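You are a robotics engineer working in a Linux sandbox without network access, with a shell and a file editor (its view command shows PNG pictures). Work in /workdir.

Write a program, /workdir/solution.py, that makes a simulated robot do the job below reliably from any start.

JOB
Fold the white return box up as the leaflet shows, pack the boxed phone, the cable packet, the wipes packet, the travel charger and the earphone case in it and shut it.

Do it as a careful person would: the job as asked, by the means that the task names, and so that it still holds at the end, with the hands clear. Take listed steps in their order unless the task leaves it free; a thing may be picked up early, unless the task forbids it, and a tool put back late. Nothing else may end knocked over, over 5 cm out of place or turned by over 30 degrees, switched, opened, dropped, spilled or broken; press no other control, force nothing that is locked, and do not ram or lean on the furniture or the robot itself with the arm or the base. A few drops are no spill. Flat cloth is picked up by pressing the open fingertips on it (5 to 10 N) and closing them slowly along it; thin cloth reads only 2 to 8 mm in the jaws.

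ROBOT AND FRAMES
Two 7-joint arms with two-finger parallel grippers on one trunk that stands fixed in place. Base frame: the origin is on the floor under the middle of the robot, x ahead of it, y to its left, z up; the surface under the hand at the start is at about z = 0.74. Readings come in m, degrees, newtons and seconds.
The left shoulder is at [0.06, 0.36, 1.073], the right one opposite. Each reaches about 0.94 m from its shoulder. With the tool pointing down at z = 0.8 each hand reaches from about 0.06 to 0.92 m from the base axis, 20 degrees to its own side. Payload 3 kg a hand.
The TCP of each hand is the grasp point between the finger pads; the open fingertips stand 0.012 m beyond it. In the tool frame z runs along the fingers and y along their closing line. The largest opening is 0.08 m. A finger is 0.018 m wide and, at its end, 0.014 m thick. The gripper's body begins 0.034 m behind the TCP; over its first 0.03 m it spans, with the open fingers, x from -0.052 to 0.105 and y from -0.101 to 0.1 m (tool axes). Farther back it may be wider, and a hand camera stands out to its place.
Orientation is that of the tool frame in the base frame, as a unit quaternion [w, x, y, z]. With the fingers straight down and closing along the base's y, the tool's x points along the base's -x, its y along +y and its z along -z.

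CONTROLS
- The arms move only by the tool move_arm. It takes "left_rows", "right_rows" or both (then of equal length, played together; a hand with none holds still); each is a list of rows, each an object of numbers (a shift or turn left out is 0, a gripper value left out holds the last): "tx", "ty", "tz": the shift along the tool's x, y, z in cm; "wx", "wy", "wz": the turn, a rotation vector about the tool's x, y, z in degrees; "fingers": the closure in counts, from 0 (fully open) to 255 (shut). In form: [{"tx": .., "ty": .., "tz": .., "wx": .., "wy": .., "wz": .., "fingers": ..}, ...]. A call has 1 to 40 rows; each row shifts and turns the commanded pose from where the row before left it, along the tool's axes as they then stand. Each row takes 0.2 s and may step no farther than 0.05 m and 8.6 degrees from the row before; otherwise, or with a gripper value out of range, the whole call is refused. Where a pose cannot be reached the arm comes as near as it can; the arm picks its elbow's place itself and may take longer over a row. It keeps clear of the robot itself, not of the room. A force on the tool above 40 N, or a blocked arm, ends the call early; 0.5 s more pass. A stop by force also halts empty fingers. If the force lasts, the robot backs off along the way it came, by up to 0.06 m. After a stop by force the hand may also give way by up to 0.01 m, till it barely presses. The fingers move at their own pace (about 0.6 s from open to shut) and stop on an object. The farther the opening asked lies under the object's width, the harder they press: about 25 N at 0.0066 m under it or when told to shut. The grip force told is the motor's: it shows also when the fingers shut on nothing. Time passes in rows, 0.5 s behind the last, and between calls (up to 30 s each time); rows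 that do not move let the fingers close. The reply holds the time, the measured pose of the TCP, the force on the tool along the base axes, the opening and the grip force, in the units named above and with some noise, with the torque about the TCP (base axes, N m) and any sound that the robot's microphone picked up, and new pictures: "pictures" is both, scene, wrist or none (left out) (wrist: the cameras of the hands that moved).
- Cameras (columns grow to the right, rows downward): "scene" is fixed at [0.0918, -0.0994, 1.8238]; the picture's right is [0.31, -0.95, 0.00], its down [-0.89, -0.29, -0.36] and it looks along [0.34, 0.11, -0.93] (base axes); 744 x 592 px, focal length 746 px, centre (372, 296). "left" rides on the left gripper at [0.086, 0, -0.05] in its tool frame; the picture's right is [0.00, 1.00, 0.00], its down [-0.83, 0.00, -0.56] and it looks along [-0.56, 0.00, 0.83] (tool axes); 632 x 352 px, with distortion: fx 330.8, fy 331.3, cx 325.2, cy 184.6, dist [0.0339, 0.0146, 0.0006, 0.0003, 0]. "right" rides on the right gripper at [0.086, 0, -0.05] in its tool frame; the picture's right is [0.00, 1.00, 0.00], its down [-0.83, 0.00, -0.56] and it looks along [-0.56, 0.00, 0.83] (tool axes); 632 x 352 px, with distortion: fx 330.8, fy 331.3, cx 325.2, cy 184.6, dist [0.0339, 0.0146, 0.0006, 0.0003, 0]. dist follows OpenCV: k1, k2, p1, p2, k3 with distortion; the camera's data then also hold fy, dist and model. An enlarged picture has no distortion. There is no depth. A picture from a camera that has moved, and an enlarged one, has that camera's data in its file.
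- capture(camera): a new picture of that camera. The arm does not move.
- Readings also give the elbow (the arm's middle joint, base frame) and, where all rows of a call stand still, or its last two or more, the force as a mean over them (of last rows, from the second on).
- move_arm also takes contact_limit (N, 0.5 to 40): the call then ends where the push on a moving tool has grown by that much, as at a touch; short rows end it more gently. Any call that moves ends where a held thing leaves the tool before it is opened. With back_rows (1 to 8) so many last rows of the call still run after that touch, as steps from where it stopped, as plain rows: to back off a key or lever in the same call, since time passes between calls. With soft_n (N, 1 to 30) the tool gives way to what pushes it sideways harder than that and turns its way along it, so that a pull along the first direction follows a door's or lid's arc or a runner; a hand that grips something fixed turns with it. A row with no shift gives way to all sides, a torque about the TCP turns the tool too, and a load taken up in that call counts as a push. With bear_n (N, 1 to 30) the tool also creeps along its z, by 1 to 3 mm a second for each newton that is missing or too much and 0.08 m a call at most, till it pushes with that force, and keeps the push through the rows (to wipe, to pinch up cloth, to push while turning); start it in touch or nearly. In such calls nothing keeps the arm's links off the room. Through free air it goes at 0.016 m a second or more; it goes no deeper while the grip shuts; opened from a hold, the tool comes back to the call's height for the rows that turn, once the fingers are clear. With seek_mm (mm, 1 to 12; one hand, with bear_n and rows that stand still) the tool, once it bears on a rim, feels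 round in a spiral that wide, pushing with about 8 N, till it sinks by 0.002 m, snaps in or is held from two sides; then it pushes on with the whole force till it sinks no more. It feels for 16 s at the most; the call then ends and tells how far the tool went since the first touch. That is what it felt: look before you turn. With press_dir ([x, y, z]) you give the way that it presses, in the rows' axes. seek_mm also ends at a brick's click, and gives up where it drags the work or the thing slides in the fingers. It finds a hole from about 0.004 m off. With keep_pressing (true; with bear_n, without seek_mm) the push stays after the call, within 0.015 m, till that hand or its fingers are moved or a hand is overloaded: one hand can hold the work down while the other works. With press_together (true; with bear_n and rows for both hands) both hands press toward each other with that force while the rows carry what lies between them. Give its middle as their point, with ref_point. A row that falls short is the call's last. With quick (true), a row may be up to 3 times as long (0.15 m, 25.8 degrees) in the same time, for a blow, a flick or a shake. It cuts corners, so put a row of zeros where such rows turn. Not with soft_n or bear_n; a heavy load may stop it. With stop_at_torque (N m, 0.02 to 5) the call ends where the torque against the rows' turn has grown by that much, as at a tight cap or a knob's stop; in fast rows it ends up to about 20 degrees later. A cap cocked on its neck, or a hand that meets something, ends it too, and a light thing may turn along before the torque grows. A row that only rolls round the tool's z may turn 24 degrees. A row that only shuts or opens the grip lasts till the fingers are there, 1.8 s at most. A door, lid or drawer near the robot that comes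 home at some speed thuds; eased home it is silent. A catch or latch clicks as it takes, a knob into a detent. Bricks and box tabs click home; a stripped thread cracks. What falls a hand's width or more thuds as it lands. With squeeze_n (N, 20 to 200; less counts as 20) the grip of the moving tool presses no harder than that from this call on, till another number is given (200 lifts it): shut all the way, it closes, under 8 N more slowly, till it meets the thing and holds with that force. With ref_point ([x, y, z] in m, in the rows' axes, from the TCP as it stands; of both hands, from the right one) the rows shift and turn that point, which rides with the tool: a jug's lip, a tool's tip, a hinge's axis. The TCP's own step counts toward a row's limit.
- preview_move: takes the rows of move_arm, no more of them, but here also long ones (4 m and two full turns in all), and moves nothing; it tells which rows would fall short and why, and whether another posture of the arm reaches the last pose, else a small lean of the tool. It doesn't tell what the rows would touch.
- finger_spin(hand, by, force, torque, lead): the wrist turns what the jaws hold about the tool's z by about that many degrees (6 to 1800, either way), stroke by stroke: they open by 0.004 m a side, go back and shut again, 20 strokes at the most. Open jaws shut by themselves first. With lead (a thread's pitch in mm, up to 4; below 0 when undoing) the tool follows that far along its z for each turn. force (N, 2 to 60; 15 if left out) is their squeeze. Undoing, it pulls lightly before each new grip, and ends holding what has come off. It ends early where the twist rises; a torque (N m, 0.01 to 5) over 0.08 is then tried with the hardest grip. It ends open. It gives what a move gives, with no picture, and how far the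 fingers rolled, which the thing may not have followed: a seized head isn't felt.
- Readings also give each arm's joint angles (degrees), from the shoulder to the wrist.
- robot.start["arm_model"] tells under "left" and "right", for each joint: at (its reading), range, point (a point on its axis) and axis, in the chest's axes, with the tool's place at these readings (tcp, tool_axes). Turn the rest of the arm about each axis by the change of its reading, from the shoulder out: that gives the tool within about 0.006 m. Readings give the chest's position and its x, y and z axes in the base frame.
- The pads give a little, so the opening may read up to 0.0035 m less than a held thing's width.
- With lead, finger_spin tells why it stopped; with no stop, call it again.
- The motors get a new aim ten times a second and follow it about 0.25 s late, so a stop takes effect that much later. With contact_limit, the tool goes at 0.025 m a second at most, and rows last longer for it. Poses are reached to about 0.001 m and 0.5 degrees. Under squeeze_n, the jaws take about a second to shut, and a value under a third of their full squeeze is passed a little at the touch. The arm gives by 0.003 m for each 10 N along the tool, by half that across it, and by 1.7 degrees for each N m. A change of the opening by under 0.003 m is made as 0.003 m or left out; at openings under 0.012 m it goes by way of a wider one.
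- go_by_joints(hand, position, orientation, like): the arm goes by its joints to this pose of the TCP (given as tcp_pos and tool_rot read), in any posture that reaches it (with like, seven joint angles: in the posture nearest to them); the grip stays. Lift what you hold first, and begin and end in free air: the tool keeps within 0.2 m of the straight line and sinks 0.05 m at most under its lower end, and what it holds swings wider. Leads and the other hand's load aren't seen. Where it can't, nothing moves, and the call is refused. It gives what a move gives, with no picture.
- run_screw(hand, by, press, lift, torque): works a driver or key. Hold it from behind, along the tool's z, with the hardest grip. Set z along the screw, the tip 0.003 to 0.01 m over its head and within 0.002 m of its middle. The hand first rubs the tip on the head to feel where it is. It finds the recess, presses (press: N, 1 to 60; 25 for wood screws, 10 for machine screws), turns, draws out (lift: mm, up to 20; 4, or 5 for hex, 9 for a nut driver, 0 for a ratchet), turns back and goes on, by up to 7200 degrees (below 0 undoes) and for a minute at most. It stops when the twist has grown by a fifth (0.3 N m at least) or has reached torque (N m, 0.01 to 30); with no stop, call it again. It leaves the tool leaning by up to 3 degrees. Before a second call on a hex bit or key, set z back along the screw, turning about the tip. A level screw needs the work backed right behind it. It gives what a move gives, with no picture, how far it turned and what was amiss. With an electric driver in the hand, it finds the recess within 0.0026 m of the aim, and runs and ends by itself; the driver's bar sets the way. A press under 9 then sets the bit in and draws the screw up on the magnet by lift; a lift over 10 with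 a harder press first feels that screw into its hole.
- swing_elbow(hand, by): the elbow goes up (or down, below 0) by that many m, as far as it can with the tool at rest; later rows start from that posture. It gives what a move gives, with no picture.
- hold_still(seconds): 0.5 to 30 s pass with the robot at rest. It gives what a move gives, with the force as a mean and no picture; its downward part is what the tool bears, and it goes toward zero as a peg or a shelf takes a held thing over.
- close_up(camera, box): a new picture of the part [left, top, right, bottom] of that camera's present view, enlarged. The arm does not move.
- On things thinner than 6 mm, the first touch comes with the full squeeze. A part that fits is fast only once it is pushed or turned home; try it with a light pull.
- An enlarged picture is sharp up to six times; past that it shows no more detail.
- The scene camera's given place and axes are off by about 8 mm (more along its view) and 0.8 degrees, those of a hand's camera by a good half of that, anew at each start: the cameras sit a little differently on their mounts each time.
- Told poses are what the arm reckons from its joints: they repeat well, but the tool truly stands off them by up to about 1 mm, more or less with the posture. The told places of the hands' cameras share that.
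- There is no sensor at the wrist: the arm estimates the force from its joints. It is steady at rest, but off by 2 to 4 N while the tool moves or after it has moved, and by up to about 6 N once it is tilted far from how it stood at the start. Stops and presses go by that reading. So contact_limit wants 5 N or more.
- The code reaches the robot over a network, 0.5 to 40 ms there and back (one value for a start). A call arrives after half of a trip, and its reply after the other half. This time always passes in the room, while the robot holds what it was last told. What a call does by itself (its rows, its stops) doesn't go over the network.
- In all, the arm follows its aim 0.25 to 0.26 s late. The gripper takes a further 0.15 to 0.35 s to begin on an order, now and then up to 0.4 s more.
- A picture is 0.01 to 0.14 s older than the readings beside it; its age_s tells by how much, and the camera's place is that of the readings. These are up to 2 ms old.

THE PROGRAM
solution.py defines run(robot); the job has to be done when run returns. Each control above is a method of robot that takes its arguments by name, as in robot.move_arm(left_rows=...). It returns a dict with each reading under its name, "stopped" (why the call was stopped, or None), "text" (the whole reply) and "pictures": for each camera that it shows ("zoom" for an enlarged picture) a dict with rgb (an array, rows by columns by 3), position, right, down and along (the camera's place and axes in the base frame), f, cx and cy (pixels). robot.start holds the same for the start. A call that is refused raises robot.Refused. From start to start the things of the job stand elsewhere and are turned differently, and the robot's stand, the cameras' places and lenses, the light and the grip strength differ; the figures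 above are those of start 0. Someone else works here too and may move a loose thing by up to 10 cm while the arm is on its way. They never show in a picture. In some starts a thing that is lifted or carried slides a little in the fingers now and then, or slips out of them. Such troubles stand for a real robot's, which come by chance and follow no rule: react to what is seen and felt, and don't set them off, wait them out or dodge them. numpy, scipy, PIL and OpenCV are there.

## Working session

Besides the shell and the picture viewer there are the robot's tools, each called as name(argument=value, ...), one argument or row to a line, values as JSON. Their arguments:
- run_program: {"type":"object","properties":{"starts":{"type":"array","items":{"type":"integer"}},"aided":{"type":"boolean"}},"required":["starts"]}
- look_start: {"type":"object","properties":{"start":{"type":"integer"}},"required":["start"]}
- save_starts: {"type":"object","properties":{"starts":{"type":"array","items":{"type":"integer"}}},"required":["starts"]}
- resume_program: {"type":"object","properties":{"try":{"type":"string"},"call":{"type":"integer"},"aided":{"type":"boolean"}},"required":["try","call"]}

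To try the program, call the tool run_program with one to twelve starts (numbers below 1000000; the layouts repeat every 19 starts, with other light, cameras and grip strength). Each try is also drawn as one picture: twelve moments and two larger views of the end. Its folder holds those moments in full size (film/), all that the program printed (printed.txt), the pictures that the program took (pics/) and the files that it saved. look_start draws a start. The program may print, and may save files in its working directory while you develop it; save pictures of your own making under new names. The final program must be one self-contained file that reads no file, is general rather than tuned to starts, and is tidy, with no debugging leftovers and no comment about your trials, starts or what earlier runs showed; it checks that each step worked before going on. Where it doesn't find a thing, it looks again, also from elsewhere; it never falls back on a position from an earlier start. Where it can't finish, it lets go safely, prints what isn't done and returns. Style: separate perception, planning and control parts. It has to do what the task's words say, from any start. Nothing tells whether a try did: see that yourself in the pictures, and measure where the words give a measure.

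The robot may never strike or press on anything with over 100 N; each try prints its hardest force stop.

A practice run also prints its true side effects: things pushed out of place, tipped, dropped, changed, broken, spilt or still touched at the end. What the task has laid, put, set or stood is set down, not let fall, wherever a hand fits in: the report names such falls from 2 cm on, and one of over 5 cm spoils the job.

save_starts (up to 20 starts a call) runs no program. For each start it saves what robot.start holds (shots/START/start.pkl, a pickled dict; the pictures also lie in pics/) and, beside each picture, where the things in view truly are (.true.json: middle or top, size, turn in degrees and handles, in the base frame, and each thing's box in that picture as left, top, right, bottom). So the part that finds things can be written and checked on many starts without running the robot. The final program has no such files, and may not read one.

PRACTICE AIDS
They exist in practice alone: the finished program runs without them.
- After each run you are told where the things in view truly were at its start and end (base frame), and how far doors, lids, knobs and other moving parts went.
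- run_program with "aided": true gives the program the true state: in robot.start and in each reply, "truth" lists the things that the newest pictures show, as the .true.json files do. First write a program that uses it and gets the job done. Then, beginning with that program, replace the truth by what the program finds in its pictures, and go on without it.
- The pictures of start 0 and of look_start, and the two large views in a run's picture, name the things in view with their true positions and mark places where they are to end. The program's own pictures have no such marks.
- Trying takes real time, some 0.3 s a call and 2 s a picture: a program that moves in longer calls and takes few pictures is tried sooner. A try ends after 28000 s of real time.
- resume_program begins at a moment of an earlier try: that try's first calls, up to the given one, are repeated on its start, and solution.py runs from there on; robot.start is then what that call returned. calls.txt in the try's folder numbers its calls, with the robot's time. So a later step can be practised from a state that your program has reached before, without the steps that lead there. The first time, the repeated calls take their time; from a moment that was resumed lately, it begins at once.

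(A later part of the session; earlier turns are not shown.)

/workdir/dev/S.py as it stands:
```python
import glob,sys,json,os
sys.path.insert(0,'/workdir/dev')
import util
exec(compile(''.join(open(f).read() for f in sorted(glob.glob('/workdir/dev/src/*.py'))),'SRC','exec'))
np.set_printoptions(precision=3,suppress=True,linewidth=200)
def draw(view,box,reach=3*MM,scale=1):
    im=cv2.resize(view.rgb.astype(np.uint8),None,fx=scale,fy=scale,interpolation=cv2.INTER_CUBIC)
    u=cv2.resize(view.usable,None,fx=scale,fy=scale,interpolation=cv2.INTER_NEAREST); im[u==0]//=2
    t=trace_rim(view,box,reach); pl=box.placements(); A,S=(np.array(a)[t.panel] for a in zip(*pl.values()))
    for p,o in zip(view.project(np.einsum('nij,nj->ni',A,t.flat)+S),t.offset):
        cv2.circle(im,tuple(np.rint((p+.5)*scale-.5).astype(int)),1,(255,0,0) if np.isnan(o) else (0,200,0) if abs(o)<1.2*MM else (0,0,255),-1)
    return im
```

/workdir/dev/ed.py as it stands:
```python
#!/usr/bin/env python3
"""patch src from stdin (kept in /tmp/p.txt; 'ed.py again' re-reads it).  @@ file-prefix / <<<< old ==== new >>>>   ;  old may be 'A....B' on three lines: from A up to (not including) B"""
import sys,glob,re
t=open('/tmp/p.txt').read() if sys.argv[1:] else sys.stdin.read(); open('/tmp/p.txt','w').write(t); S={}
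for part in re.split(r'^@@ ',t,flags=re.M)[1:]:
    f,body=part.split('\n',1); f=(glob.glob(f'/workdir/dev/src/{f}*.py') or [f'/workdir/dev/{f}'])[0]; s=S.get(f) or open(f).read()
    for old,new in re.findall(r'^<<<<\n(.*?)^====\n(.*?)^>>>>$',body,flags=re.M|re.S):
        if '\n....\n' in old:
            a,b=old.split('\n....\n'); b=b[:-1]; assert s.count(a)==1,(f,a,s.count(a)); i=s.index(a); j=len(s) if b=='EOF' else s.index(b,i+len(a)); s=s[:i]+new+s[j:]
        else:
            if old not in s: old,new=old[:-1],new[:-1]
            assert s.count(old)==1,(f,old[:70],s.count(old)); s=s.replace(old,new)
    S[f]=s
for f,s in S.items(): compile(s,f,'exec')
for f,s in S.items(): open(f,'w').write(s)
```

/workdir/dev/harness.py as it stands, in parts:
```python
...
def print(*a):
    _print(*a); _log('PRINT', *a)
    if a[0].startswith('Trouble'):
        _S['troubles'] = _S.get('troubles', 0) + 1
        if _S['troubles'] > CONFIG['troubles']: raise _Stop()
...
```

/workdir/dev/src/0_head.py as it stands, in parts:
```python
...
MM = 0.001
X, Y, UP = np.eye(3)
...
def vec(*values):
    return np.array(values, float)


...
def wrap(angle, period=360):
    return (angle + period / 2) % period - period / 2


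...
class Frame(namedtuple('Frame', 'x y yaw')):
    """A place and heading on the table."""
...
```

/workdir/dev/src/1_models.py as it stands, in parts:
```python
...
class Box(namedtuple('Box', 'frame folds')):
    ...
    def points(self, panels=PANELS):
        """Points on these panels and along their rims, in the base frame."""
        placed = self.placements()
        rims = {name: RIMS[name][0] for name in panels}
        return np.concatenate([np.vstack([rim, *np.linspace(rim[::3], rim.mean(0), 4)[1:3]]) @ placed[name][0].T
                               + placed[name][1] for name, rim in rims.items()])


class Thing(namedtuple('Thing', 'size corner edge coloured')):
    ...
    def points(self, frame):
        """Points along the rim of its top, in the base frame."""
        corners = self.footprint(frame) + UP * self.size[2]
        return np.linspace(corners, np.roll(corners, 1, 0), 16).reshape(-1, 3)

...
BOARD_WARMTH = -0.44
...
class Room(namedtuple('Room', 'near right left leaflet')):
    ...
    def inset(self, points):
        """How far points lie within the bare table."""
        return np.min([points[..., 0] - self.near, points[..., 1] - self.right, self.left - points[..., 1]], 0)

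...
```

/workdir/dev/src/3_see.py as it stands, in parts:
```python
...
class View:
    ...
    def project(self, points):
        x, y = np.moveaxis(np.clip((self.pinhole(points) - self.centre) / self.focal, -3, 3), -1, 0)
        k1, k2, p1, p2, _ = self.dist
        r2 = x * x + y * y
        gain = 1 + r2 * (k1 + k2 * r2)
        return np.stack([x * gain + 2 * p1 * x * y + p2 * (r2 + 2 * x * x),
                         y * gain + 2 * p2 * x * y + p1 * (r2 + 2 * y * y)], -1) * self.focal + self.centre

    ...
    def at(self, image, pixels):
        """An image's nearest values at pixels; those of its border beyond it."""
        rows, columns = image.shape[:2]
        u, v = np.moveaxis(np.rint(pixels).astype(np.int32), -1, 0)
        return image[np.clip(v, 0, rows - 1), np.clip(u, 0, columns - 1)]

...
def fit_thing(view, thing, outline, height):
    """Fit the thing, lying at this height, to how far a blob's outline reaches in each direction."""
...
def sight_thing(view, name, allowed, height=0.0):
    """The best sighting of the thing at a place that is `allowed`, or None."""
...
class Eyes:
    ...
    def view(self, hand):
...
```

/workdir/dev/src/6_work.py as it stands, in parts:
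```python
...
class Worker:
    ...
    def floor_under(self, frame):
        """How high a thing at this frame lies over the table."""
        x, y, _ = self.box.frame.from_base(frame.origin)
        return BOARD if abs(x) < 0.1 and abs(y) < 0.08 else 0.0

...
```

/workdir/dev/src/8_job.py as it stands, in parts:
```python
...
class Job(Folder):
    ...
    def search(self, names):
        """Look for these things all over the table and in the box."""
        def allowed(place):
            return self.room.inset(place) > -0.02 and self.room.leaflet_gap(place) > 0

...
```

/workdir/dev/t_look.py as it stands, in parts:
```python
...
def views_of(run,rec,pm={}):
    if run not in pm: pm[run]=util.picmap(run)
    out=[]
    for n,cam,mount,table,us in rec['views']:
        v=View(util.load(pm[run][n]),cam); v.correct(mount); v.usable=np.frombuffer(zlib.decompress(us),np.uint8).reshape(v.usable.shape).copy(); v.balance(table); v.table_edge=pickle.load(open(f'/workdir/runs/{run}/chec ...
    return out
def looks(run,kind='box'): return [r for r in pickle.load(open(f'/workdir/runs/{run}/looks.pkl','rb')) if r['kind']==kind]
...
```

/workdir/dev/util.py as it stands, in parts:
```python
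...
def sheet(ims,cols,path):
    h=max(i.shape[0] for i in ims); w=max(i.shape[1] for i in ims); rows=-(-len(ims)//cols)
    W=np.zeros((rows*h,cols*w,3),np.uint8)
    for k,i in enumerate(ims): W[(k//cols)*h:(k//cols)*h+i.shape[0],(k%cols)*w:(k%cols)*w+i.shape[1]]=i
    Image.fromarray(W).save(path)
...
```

View /workdir/pics/s.png

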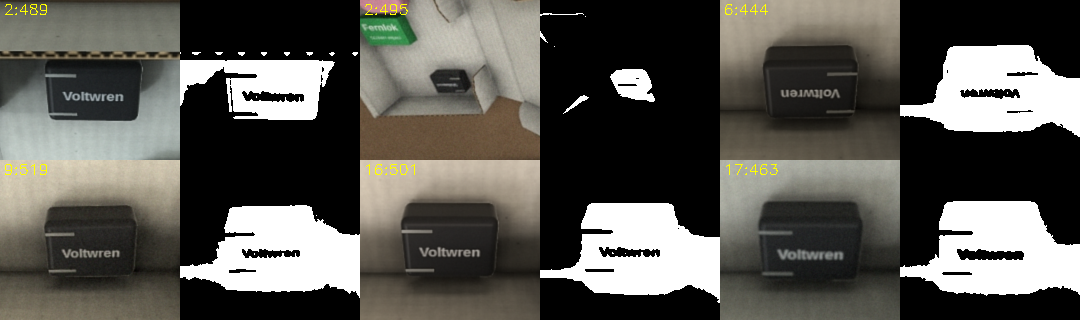

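```bash
cd /workdir/dev; python3 ed.py <<'END'
@@ 1
<<<<
class Thing(namedtuple('Thing', 'size corner edge coloured')):
    """A block with rounded corners and edges, and a test for its warmth, green and light against the table's."""
====
class Thing(namedtuple('Thing', 'size corner edge tests')):
    """A block with rounded corners and edges, and tests for its warmth, green and light against the table's."""
>>>>
<<<<
THINGS = {
....
BOARD_WARMTH
====
def black(limit):
    """A test for black; the lower the limit, the less shadow passes it."""
    return lambda warm, green, light: (light + 1.5 * warm < limit) & (light < -0.25) & (warm > -0.9) & (np.abs(green) < 0.25)


THINGS = {
    'wipes packet': Thing(vec(55, 40, 18) * MM, MM, MM, [lambda warm, green, light: (green > 0.28) & (warm < 0)]),
    'earphone case': Thing(vec(54, 42, 22) * MM, 13 * MM, 5 * MM,
                           [lambda warm, green, light: (green < -0.15) & (warm > -0.65) & (light > -0.8)]),
    'travel charger': Thing(vec(46, 34, 22) * MM, 2 * MM, 2 * MM, [black(limit) for limit in (-0.85, -1.1, -1.3, -1.5)]),
    'cable packet': Thing(vec(80, 34, 20) * MM, MM, MM, [lambda warm, green, light: (warm > 0.5) & (green > 0.05)]),
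    'boxed phone': Thing(vec(132, 58, 17) * MM, MM, MM, [lambda warm, green, light: (warm < -0.8) & (np.abs(green) < 0.3)])}
>>>>
@@ 3
<<<<
    mask = thing.coloured(*np.moveaxis(view.tint, -1, 0)) * view.usable
....
    sightings = [s for s
====
    contours, sightings = [], []
    for test in thing.tests:
        mask = test(*np.moveaxis(view.tint, -1, 0)) * view.usable
        mask = cv2.morphologyEx(mask, cv2.MORPH_CLOSE, np.ones((3, 3), np.uint8))
        mask = cv2.morphologyEx(mask, cv2.MORPH_OPEN, np.ones((3, 3), np.uint8))
        contours += cv2.findContours(mask, cv2.RETR_EXTERNAL, cv2.CHAIN_APPROX_NONE)[0]
    for contour in contours:
        hull = cv2.convexHull(contour)
        if cv2.contourArea(contour) < max(60, 0.55 * cv2.contourArea(hull)):
            continue
        ground = view.ground(hull, height + thing.size[2])
        share = cv2.contourArea(ground[:, :2].astype(np.float32)) / np.prod(thing.size[:2])
        if 0.3 < share < 3 and allowed(ground.mean(0)):
            sightings.append(fit_thing(view, thing, hull[:, 0].astype(float), height))
>>>>
END
cat > t_thing.py <<'END'
import sys; sys.path.insert(0,'/workdir/dev'); runs=sys.argv[2:]; name=sys.argv[1]; sys.argv=sys.argv[:1]
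from t_look import *
for run in runs:
    o=[]
    for r in looks(run,'thing'):
        t=r['truth'].get(r['name'])
        if not t or r['n']-t['n']>1 or name not in r['name']: continue
        v=views_of(run,r)[0]; px=v.project(np.array(t['centre']))
        if 30<px[0]<600 and 30<px[1]<320 and v.at(v.usable,px):
            s=sight_thing(v,r['name'],lambda p:np.linalg.norm(p-t['centre'])<.16,r['height'])
            o.append('%d:'%r['n']+('None' if not s else '%.1f/%.0f m%.1f w%.1f'%(np.linalg.norm((s.frame.origin-t['centre'])[:2])*1000,wrap(s.frame.yaw-t['yaw'],180),s.misfit*1000,s.whole)))
    print(run,' | '.join(o))
END
python3 t_thing.py charger 053_start{2,3,6,7,9,13,16,17}
```

```text
053_start2 41:2.5/3 m0.7 w1.0 | 477:2.5/0 m2.2 w1.0 | 489:4.5/-1 m2.0 w1.0 | 495:2.9/-4 m0.6 w1.0 | 495:1.8/2 m0.6 w1.0
053_start3 39:1.4/3 m1.3 w1.0 | 43:1.2/5 m1.1 w1.0 | 49:1.1/-0 m0.4 w1.0 | 59:1.0/1 m0.4 w1.0
053_start6 39:1.3/-0 m0.8 w1.0 | 432:1.8/-1 m0.6 w1.0 | 444:139.4/-1 m2.2 w0.5 | 450:2.2/-4 m0.8 w1.0 | 450:2.7/1 m0.7 w1.0
053_start7 41:1.6/-0 m0.5 w1.0
053_start9 44:1.3/-6 m1.2 w1.0 | 441:0.8/-0 m0.5 w1.0 | 451:1.1/-0 m0.5 w1.0 | 461:0.8/-0 m0.5 w1.0 | 485:1.0/1 m0.7 w1.0 | 485:1.6/-1 m1.0 w1.0 | 491:0.5/-0 m0.4 w1.0 | 501:0.7/0 m0.5 w1.0 | 507:1.8/-2 m0.9 w1.0 | 519:None | 525:2.5/-1 m0.4 w1.0
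053_start13 39:0.2/-1 m0.6 w1.0
053_start16 41:0.2/-0 m0.6 w1.0 | 489:0.9/-0 m0.5 w1.0 | 501:148.0/-0 m2.1 w0.5 | 517:2.9/-2 m0.7 w1.0 | 517:2.4/3 m0.7 w1.0
053_start17 39:1.6/-2 m0.9 w1.0 | 451:1.7/-0 m0.8 w1.0 | 463:121.1/2 m2.4 w0.5 | 469:3.0/0 m0.6 w1.0
```

```bash
cd /workdir/dev; cat > /tmp/t.py <<'END'
import sys; sys.path.insert(0,'/workdir/dev'); sys.argv=sys.argv[:1]
from t_look import *
ims=[]
for s,n in((6,444),(9,519),(17,463),(2,477),(2,489),(16,501)):
    run=f'053_start{s}'; r=[r for r in looks(run,'thing') if r['n']==n][0]; v=views_of(run,r)[0]; t=r['truth'][r['name']]
    x,y=v.project(np.array(t['centre'])).astype(int)
    print(s,'light',v.tint[y+25,x-90:x+100:15,2].round(1)); print('   warm',v.tint[y+25,x-90:x+100:15,0].round(1))
    a=v.rgb.astype(np.uint8).copy(); l=v.tint[...,2]+1.5*v.tint[...,0]
    for lim,c in((-1.1,(255,0,0)),(-1.5,(0,255,0)),(-1.8,(0,0,255))): cv2.drawContours(a,cv2.findContours((l<lim).astype(np.uint8),cv2.RETR_EXTERNAL,cv2.CHAIN_APPROX_NONE)[0],-1,c,1)
    ims.append(cv2.resize(a[60:330,130:560],None,fx=.8,fy=.8))
util.sheet(ims,3,'/workdir/pics/s.png')
END
python3 /tmp/t.py
```

```text
6 light [-0.3 -0.3 -0.4 -0.5 -0.9 -1.  -1.  -1.  -1.1 -0.9 -1.  -1.  -1.1]
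   warm [-0.4 -0.4 -0.4 -0.4 -0.5 -0.5 -0.5 -0.5 -0.5 -0.4 -0.3 -0.3 -0.4]
9 light [-0.3 -0.2 -0.3 -0.5 -0.8 -0.9 -1.  -1.1 -1.1 -1.  -0.9 -0.7 -1.1]
   warm [-0.4 -0.4 -0.4 -0.4 -0.5 -0.5 -0.5 -0.5 -0.5 -0.4 -0.4 -0.4 -0.3]
17 light [-0.2 -0.3 -0.4 -0.6 -0.9 -1.  -1.  -1.1 -1.1 -1.2 -0.9 -0.9 -0.8]
   warm [-0.4 -0.4 -0.4 -0.5 -0.5 -0.5 -0.5 -0.5 -0.6 -0.5 -0.3 -0.4 -0.4]
2 light [ 0.2  0.2  0.2  0.1 -0.3 -0.3 -0.3 -0.2 -0.2  0.   0.1  0.2  0.2]
   warm [-0.  -0.  -0.  -0.1 -0.5 -0.5 -0.5 -0.5 -0.5 -0.5 -0.  -0.  -0. ]
2 light [-0.3  0.5  0.6  0.6 -0.6 -0.6 -0.7 -0.7 -0.7 -0.8  0.6  0.7  0.7]
   warm [-0.4 -0.4 -0.4 -0.5 -0.5 -0.5 -0.5 -0.5 -0.5 -0.5 -0.4 -0.4 -0.4]
16 light [-0.1 -0.1 -0.2 -0.7 -0.8 -0.9 -1.  -1.  -1.1 -0.8 -0.7 -0.7 -0.9]
   warm [-0.4 -0.4 -0.4 -0.4 -0.5 -0.5 -0.5 -0.5 -0.5 -0.4 -0.4 -0.4 -0.4]
```

View /workdir/pics/s.png

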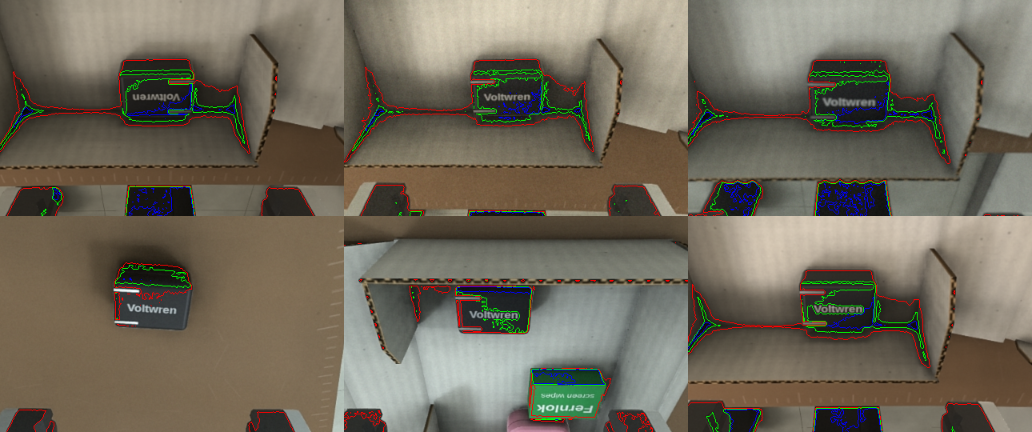

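```bash
cd /workdir/dev; python3 ed.py <<'END'
@@ 1
<<<<
(light < -0.25) & (warm > -0.9) & (np.abs(green) < 0.25)
====
(light < 0) & (warm > -0.9) & (np.abs(green) < 0.25)
>>>>
<<<<
(-0.85, -1.1, -1.3, -1.5)
====
(-0.7, -0.9, -1.2)
>>>>
<<<<
    def leaflet_gap(self, points):
====
    def bears(self, place):
        """Whether a thing may lie there."""
        return self.inset(place) > -0.02 and self.leaflet_gap(place) > 0

    def leaflet_gap(self, points):
>>>>
@@ 3
<<<<
class Eyes:
====
def lies_at(view, name, frame, height):
    """Whether the thing's colour shows all over where its top should be."""
    thing = THINGS[name]
    top = frame.origin + UP * (height + thing.size[2])
    pixels = view.project(np.linspace(top, thing.points(frame) + UP * height, 8)[2:-1].reshape(-1, 3))
    pixels = pixels[view.at(view.usable, pixels) > 0]
    return len(pixels) > 100 and thing.tests[0](*view.at(view.tint, pixels).T).mean() > 0.7


class Eyes:
>>>>
@@ 6
<<<<
        for name, frame in self.things.items():
            if name not in self.packed:
                seen = sight_thing(view, name, lambda place: np.linalg.norm(place - frame.origin) < 0.16)
====
        for name in self.things:
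            if name not in self.packed:
                seen = self.sight_nearby(view, name)
>>>>
<<<<
    def notice(self, view):
====
    def sight_nearby(self, view, name):
        """A sighting of a thing not far from where it was, or None."""
        frame = self.things[name]
        return sight_thing(view, name, lambda place: np.linalg.norm(place - frame.origin) < 0.16 and self.room.bears(place),
                           self.floor_under(frame))

    def notice(self, view):
>>>>
@@ 8
<<<<
        def allowed(place):
            return self.room.inset(place) > -0.02 and self.room.leaflet_gap(place) > 0

        found
====
        found
>>>>
<<<<
sight_thing(view, name, allowed)]
====
sight_thing(view, name, self.room.bears)]
>>>>
<<<<
        frame = self.things[name]
        seen = sight_thing(self.eyes.view(hand), name, lambda place: np.linalg.norm(place - frame.origin) < 0.16,
                           self.floor_under(frame))
        if seen:
            self.things[name] = seen.frame._replace(yaw=frame.yaw + wrap(seen.frame.yaw - frame.yaw, 180))
        else:
            self.search([name])
====
        frame, view = self.things[name], self.eyes.view(hand)
        seen, there = self.sight_nearby(view, name), lies_at(view, name, frame, self.floor_under(frame))
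        if seen and not (there and (seen.misfit > 1.3 * MM or np.linalg.norm(seen.frame.origin - frame.origin) > 0.02)):
            self.things[name] = seen.frame._replace(yaw=frame.yaw + wrap(seen.frame.yaw - frame.yaw, 180))
        elif not there:
            self.search([name])
>>>>
@@ fake.py
<<<<
G.board_share=lambda *a:1
====
G.board_share=lambda *a:1; G.lies_at=lambda *a:True
>>>>
@@ t_thing.py
<<<<
lambda p:np.linalg.norm(p-t['centre'])<.16,
====
lambda p:np.linalg.norm(p-t['centre'])<.16 and p[0]>v.table_edge-.02,
>>>>
<<<<
            o.append('%d:'%r['n']+(
====
            o.append('%d%s:'%(r['n'],'' if lies_at(v,r['name'],Frame(*t['centre'][:2],t['yaw']),r['height']) else 'NOT')+(
>>>>
END
grep -n "_where().split\|w.split" harness.py | cut -c1-120; python3 t_thing.py charger 053_start{2,3,6,7,9,13,16,17};  for n in wipes ear cable phone; do python3 t_thing.py $n 053_start{2,6,9,16,17} | cut -c11-250; done
```

```text
77:    if parts or moved > 2 or 'hold' not in _where(): _log('look', _where().split('>')[-2:][0] if 'hold' not in _where
86:            _log('sight', w.split('>')[-2], name, s and 'err%s %.1f whole %.2f' % (_f(e[0], 1000, 1), e[1], s.whole),
053_start2 41:2.0/2 m0.5 w1.0 | 477:1.7/-4 m0.8 w1.0 | 489:4.5/-1 m1.9 w1.0 | 495:2.1/-0 m0.4 w1.0 | 495:1.8/2 m0.6 w1.0
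053_start3 39:0.8/3 m0.9 w1.0 | 43:1.6/2 m1.1 w1.0 | 49:1.0/-0 m0.4 w1.0 | 59:1.0/1 m0.5 w1.0
053_start6 39:1.4/-1 m0.7 w1.0 | 432:1.7/-2 m0.6 w1.0 | 444:139.0/-1 m2.4 w0.5 | 450:1.7/-4 m0.9 w1.0 | 450:2.7/1 m0.7 w1.0
053_start7 41:1.6/-0 m0.5 w1.0
053_start9 44:0.8/1 m0.7 w1.0 | 441:0.8/0 m0.5 w1.0 | 451:1.1/-1 m0.5 w1.0 | 461:0.8/-0 m0.5 w1.0 | 485:1.0/-1 m0.6 w1.0 | 485:2.0/-1 m0.9 w1.0 | 491:0.6/-0 m0.4 w1.0 | 501:0.7/-0 m0.6 w1.0 | 507:1.4/-0 m0.7 w1.0 | 519:None | 525:2.7/-0 m0.4 w1.0
053_start13 39:0.1/-0 m0.7 w1.0
053_start16 41:0.6/-0 m0.6 w1.0 | 489:0.8/1 m0.5 w1.0 | 501:147.3/-0 m2.3 w0.5 | 517:2.9/-1 m0.7 w1.0 | 517:2.1/4 m0.7 w1.0
053_start17 39:1.4/-3 m0.7 w1.0 | 451:1.8/-2 m0.8 w1.0 | 463:None | 469:3.0/0 m0.6 w1.0
 41:1.5/-0 m0.5 w1.0 | 48:2.7/-1 m0.2 w1.0 | 58:3.3/-1 m0.2 w1.0 | 441:3.2/-0 m0.2 w1.0 | 453:3.1/0 m0.1 w1.0
 39:1.5/-0 m0.7 w1.0 | 394:1.0/0 m0.2 w1.0 | 406:7.3/-87 m2.2 w1.0
 40:1.2/-0 m0.6 w1.0 | 44:1.8/-2 m0.5 w1.0 | 404:0.2/-0 m0.2 w1.0 | 416:0.9/1 m0.2 w1.0
6 41:1.2/0 m0.5 w1.0 | 451:0.7/0 m0.2 w1.0 | 463:0.7/-0 m0.2 w1.0
7 39:1.7/3 m0.6 w1.0 | 399:0.7/-0 m0.2 w1.0 | 409:0.5/1 m0.2 w1.0 | 414:0.6/0 m0.2 w1.0 | 426:0.3/0 m0.2 w1.0
 41:2.4/1 m0.4 w1.0 | 459:2.9/0 m0.2 w1.0 | 471:6.1/-0 m1.8 w1.0
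 39:1.8/2 m0.5 w1.0 | 414:1.1/0 m0.2 w1.0 | 426:3.3/-0 m1.7 w1.0
 40:2.0/0 m0.4 w1.0 | 44:2.1/-2 m0.6 w0.6 | 421:0.9/-0 m0.2 w1.0 | 433:1.1/1 m0.3 w1.0
6 41:0.2/-0 m0.3 w1.0 | 47:0.5/-0 m0.2 w1.0 | 57:0.4/-0 m0.2 w1.0 | 469:0.6/-0 m0.2 w1.0 | 481:2.8/0 m1.5 w1.0
7 39:0.5/1 m0.4 w1.0 | 432:1.2/0 m0.2 w1.0 | 444:3.7/1 m2.1 w1.0
 41:1.3/-1 m0.6 w1.0 | 499:1.7/0 m0.2 w1.0 | 511:1.7/-0 m0.3 w1.0
 39:1.3/1 m0.5 w1.0 | 456:0.9/-0 m0.2 w1.0 | 468:2.6/1 m0.6 w1.0
 40:0.8/0 m0.4 w1.0 | 44:0.4/0 m0.8 w1.0 | 52:1.3/-0 m0.2 w1.0 | 62:1.0/0 m0.2 w1.0 | 532:1.0/1 m0.2 w1.0 | 544:0.8/0 m0.3 w1.0
6 41:0.8/-1 m0.7 w1.0 | 64:1.7/-0 m0.2 w1.0 | 74:1.6/0 m0.2 w1.0 | 522:1.7/0 m0.2 w1.0 | 534:0.6/1 m0.2 w1.0
7 39:1.9/2 m0.5 w1.0 | 475:1.8/1 m0.2 w1.0 | 487:1.3/1 m0.8 w1.0
 41:1.4/0 m0.4 w1.0 | 41:2.4/1 m0.4 w1.0 | 459:2.9/0 m0.2 w1.0 | 471:6.1/-0 m1.8 w1.0 | 516:1.3/0 m0.1 w1.0 | 528:1.2/0 m0.2 w1.0
 39:1.4/0 m0.6 w1.0 | 39:1.8/2 m0.5 w1.0 | 44:0.6/-0 m0.1 w0.8 | 54:0.9/0 m0.1 w0.9 | 414:1.1/0 m0.2 w1.0 | 426:3.3/-0 m1.7 w1.0 | 474:0.9/0 m0.2 w0.9 | 486:1.2/-0 m0.2 w0.9
 40:0.5/0 m0.4 w0.7 | 40:2.0/0 m0.4 w1.0 | 44:0.4/0 m0.6 w1.0 | 44:2.1/-2 m0.6 w0.6 | 421:0.9/-0 m0.2 w1.0 | 433:1.1/1 m0.3 w1.0 | 548:0.6/1 m0.1 w1.0 | 560:1.0/0 m0.2 w1.0
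6 41:0.7/0 m0.3 w1.0 | 41:0.2/-0 m0.3 w1.0 | 47:0.5/-0 m0.2 w1.0 | 57:0.4/-0 m0.2 w1.0 | 78:0.8/1 m0.1 w1.0 | 88:1.1/0 m0.2 w1.0 | 469:0.6/-0 m0.2 w1.0 | 481:2.8/0 m1.5 w1.0 | 539:1.1/0 m0.2 w1.0 | 551:2.1/0 m0.2 w1.0
7 39:1.0/1 m0.4 w1.0 | 39:0.5/1 m0.4 w1.0 | 45:1.3/0 m0.2 w1.0 | 55:1.0/-0 m0.2 w1.0 | 432:1.2/0 m0.2 w1.0 | 444:3.7/1 m2.1 w1.0 | 494:0.8/0 m0.2 w1.0 | 506:2.0/-0 m0.2 w1.0
```

```bash
cd /workdir/dev; ls; wc -l src/*; cat all.sh
```

```text
S.py
all.sh
build.py
dry.py
ed.py
ex.py
fake.py
harness.py
kin.py
last.sh
lg.sh
lib.py
lock.py
mk.sh
mv.sh
pv.py
sh.py
src
steps.py
steps_v1.py
t_cal.py
t_ear.py
t_ear2.py
t_look.py
t_off.py
t_show.py
t_thing.py
t_things.py
t_twist.py
t_zoom.py
util.py
   108 src/0_head.py
   157 src/1_models.py
   155 src/2_arm.py
   428 src/3_see.py
   470 src/4_plan.py
    80 src/5_arms.py
   222 src/6_work.py
   217 src/7_fold.py
   301 src/8_job.py
  2138 total
#!/bin/bash
export OMP_NUM_THREADS=1 OPENBLAS_NUM_THREADS=1; cd /workdir/dev
python3 fake.py 0 2 3 4 5 6 7 8 9 > /tmp/fa.txt 2>&1 & python3 fake.py 1 10 11 12 13 14 15 16 17 18 > /tmp/fb.txt 2>&1; wait
cat /tmp/fa.txt /tmp/fb.txt | sed 's/np.float64//g; s/array//g; s/  */ /g' | grep -v " park " | cut -c1-150
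```

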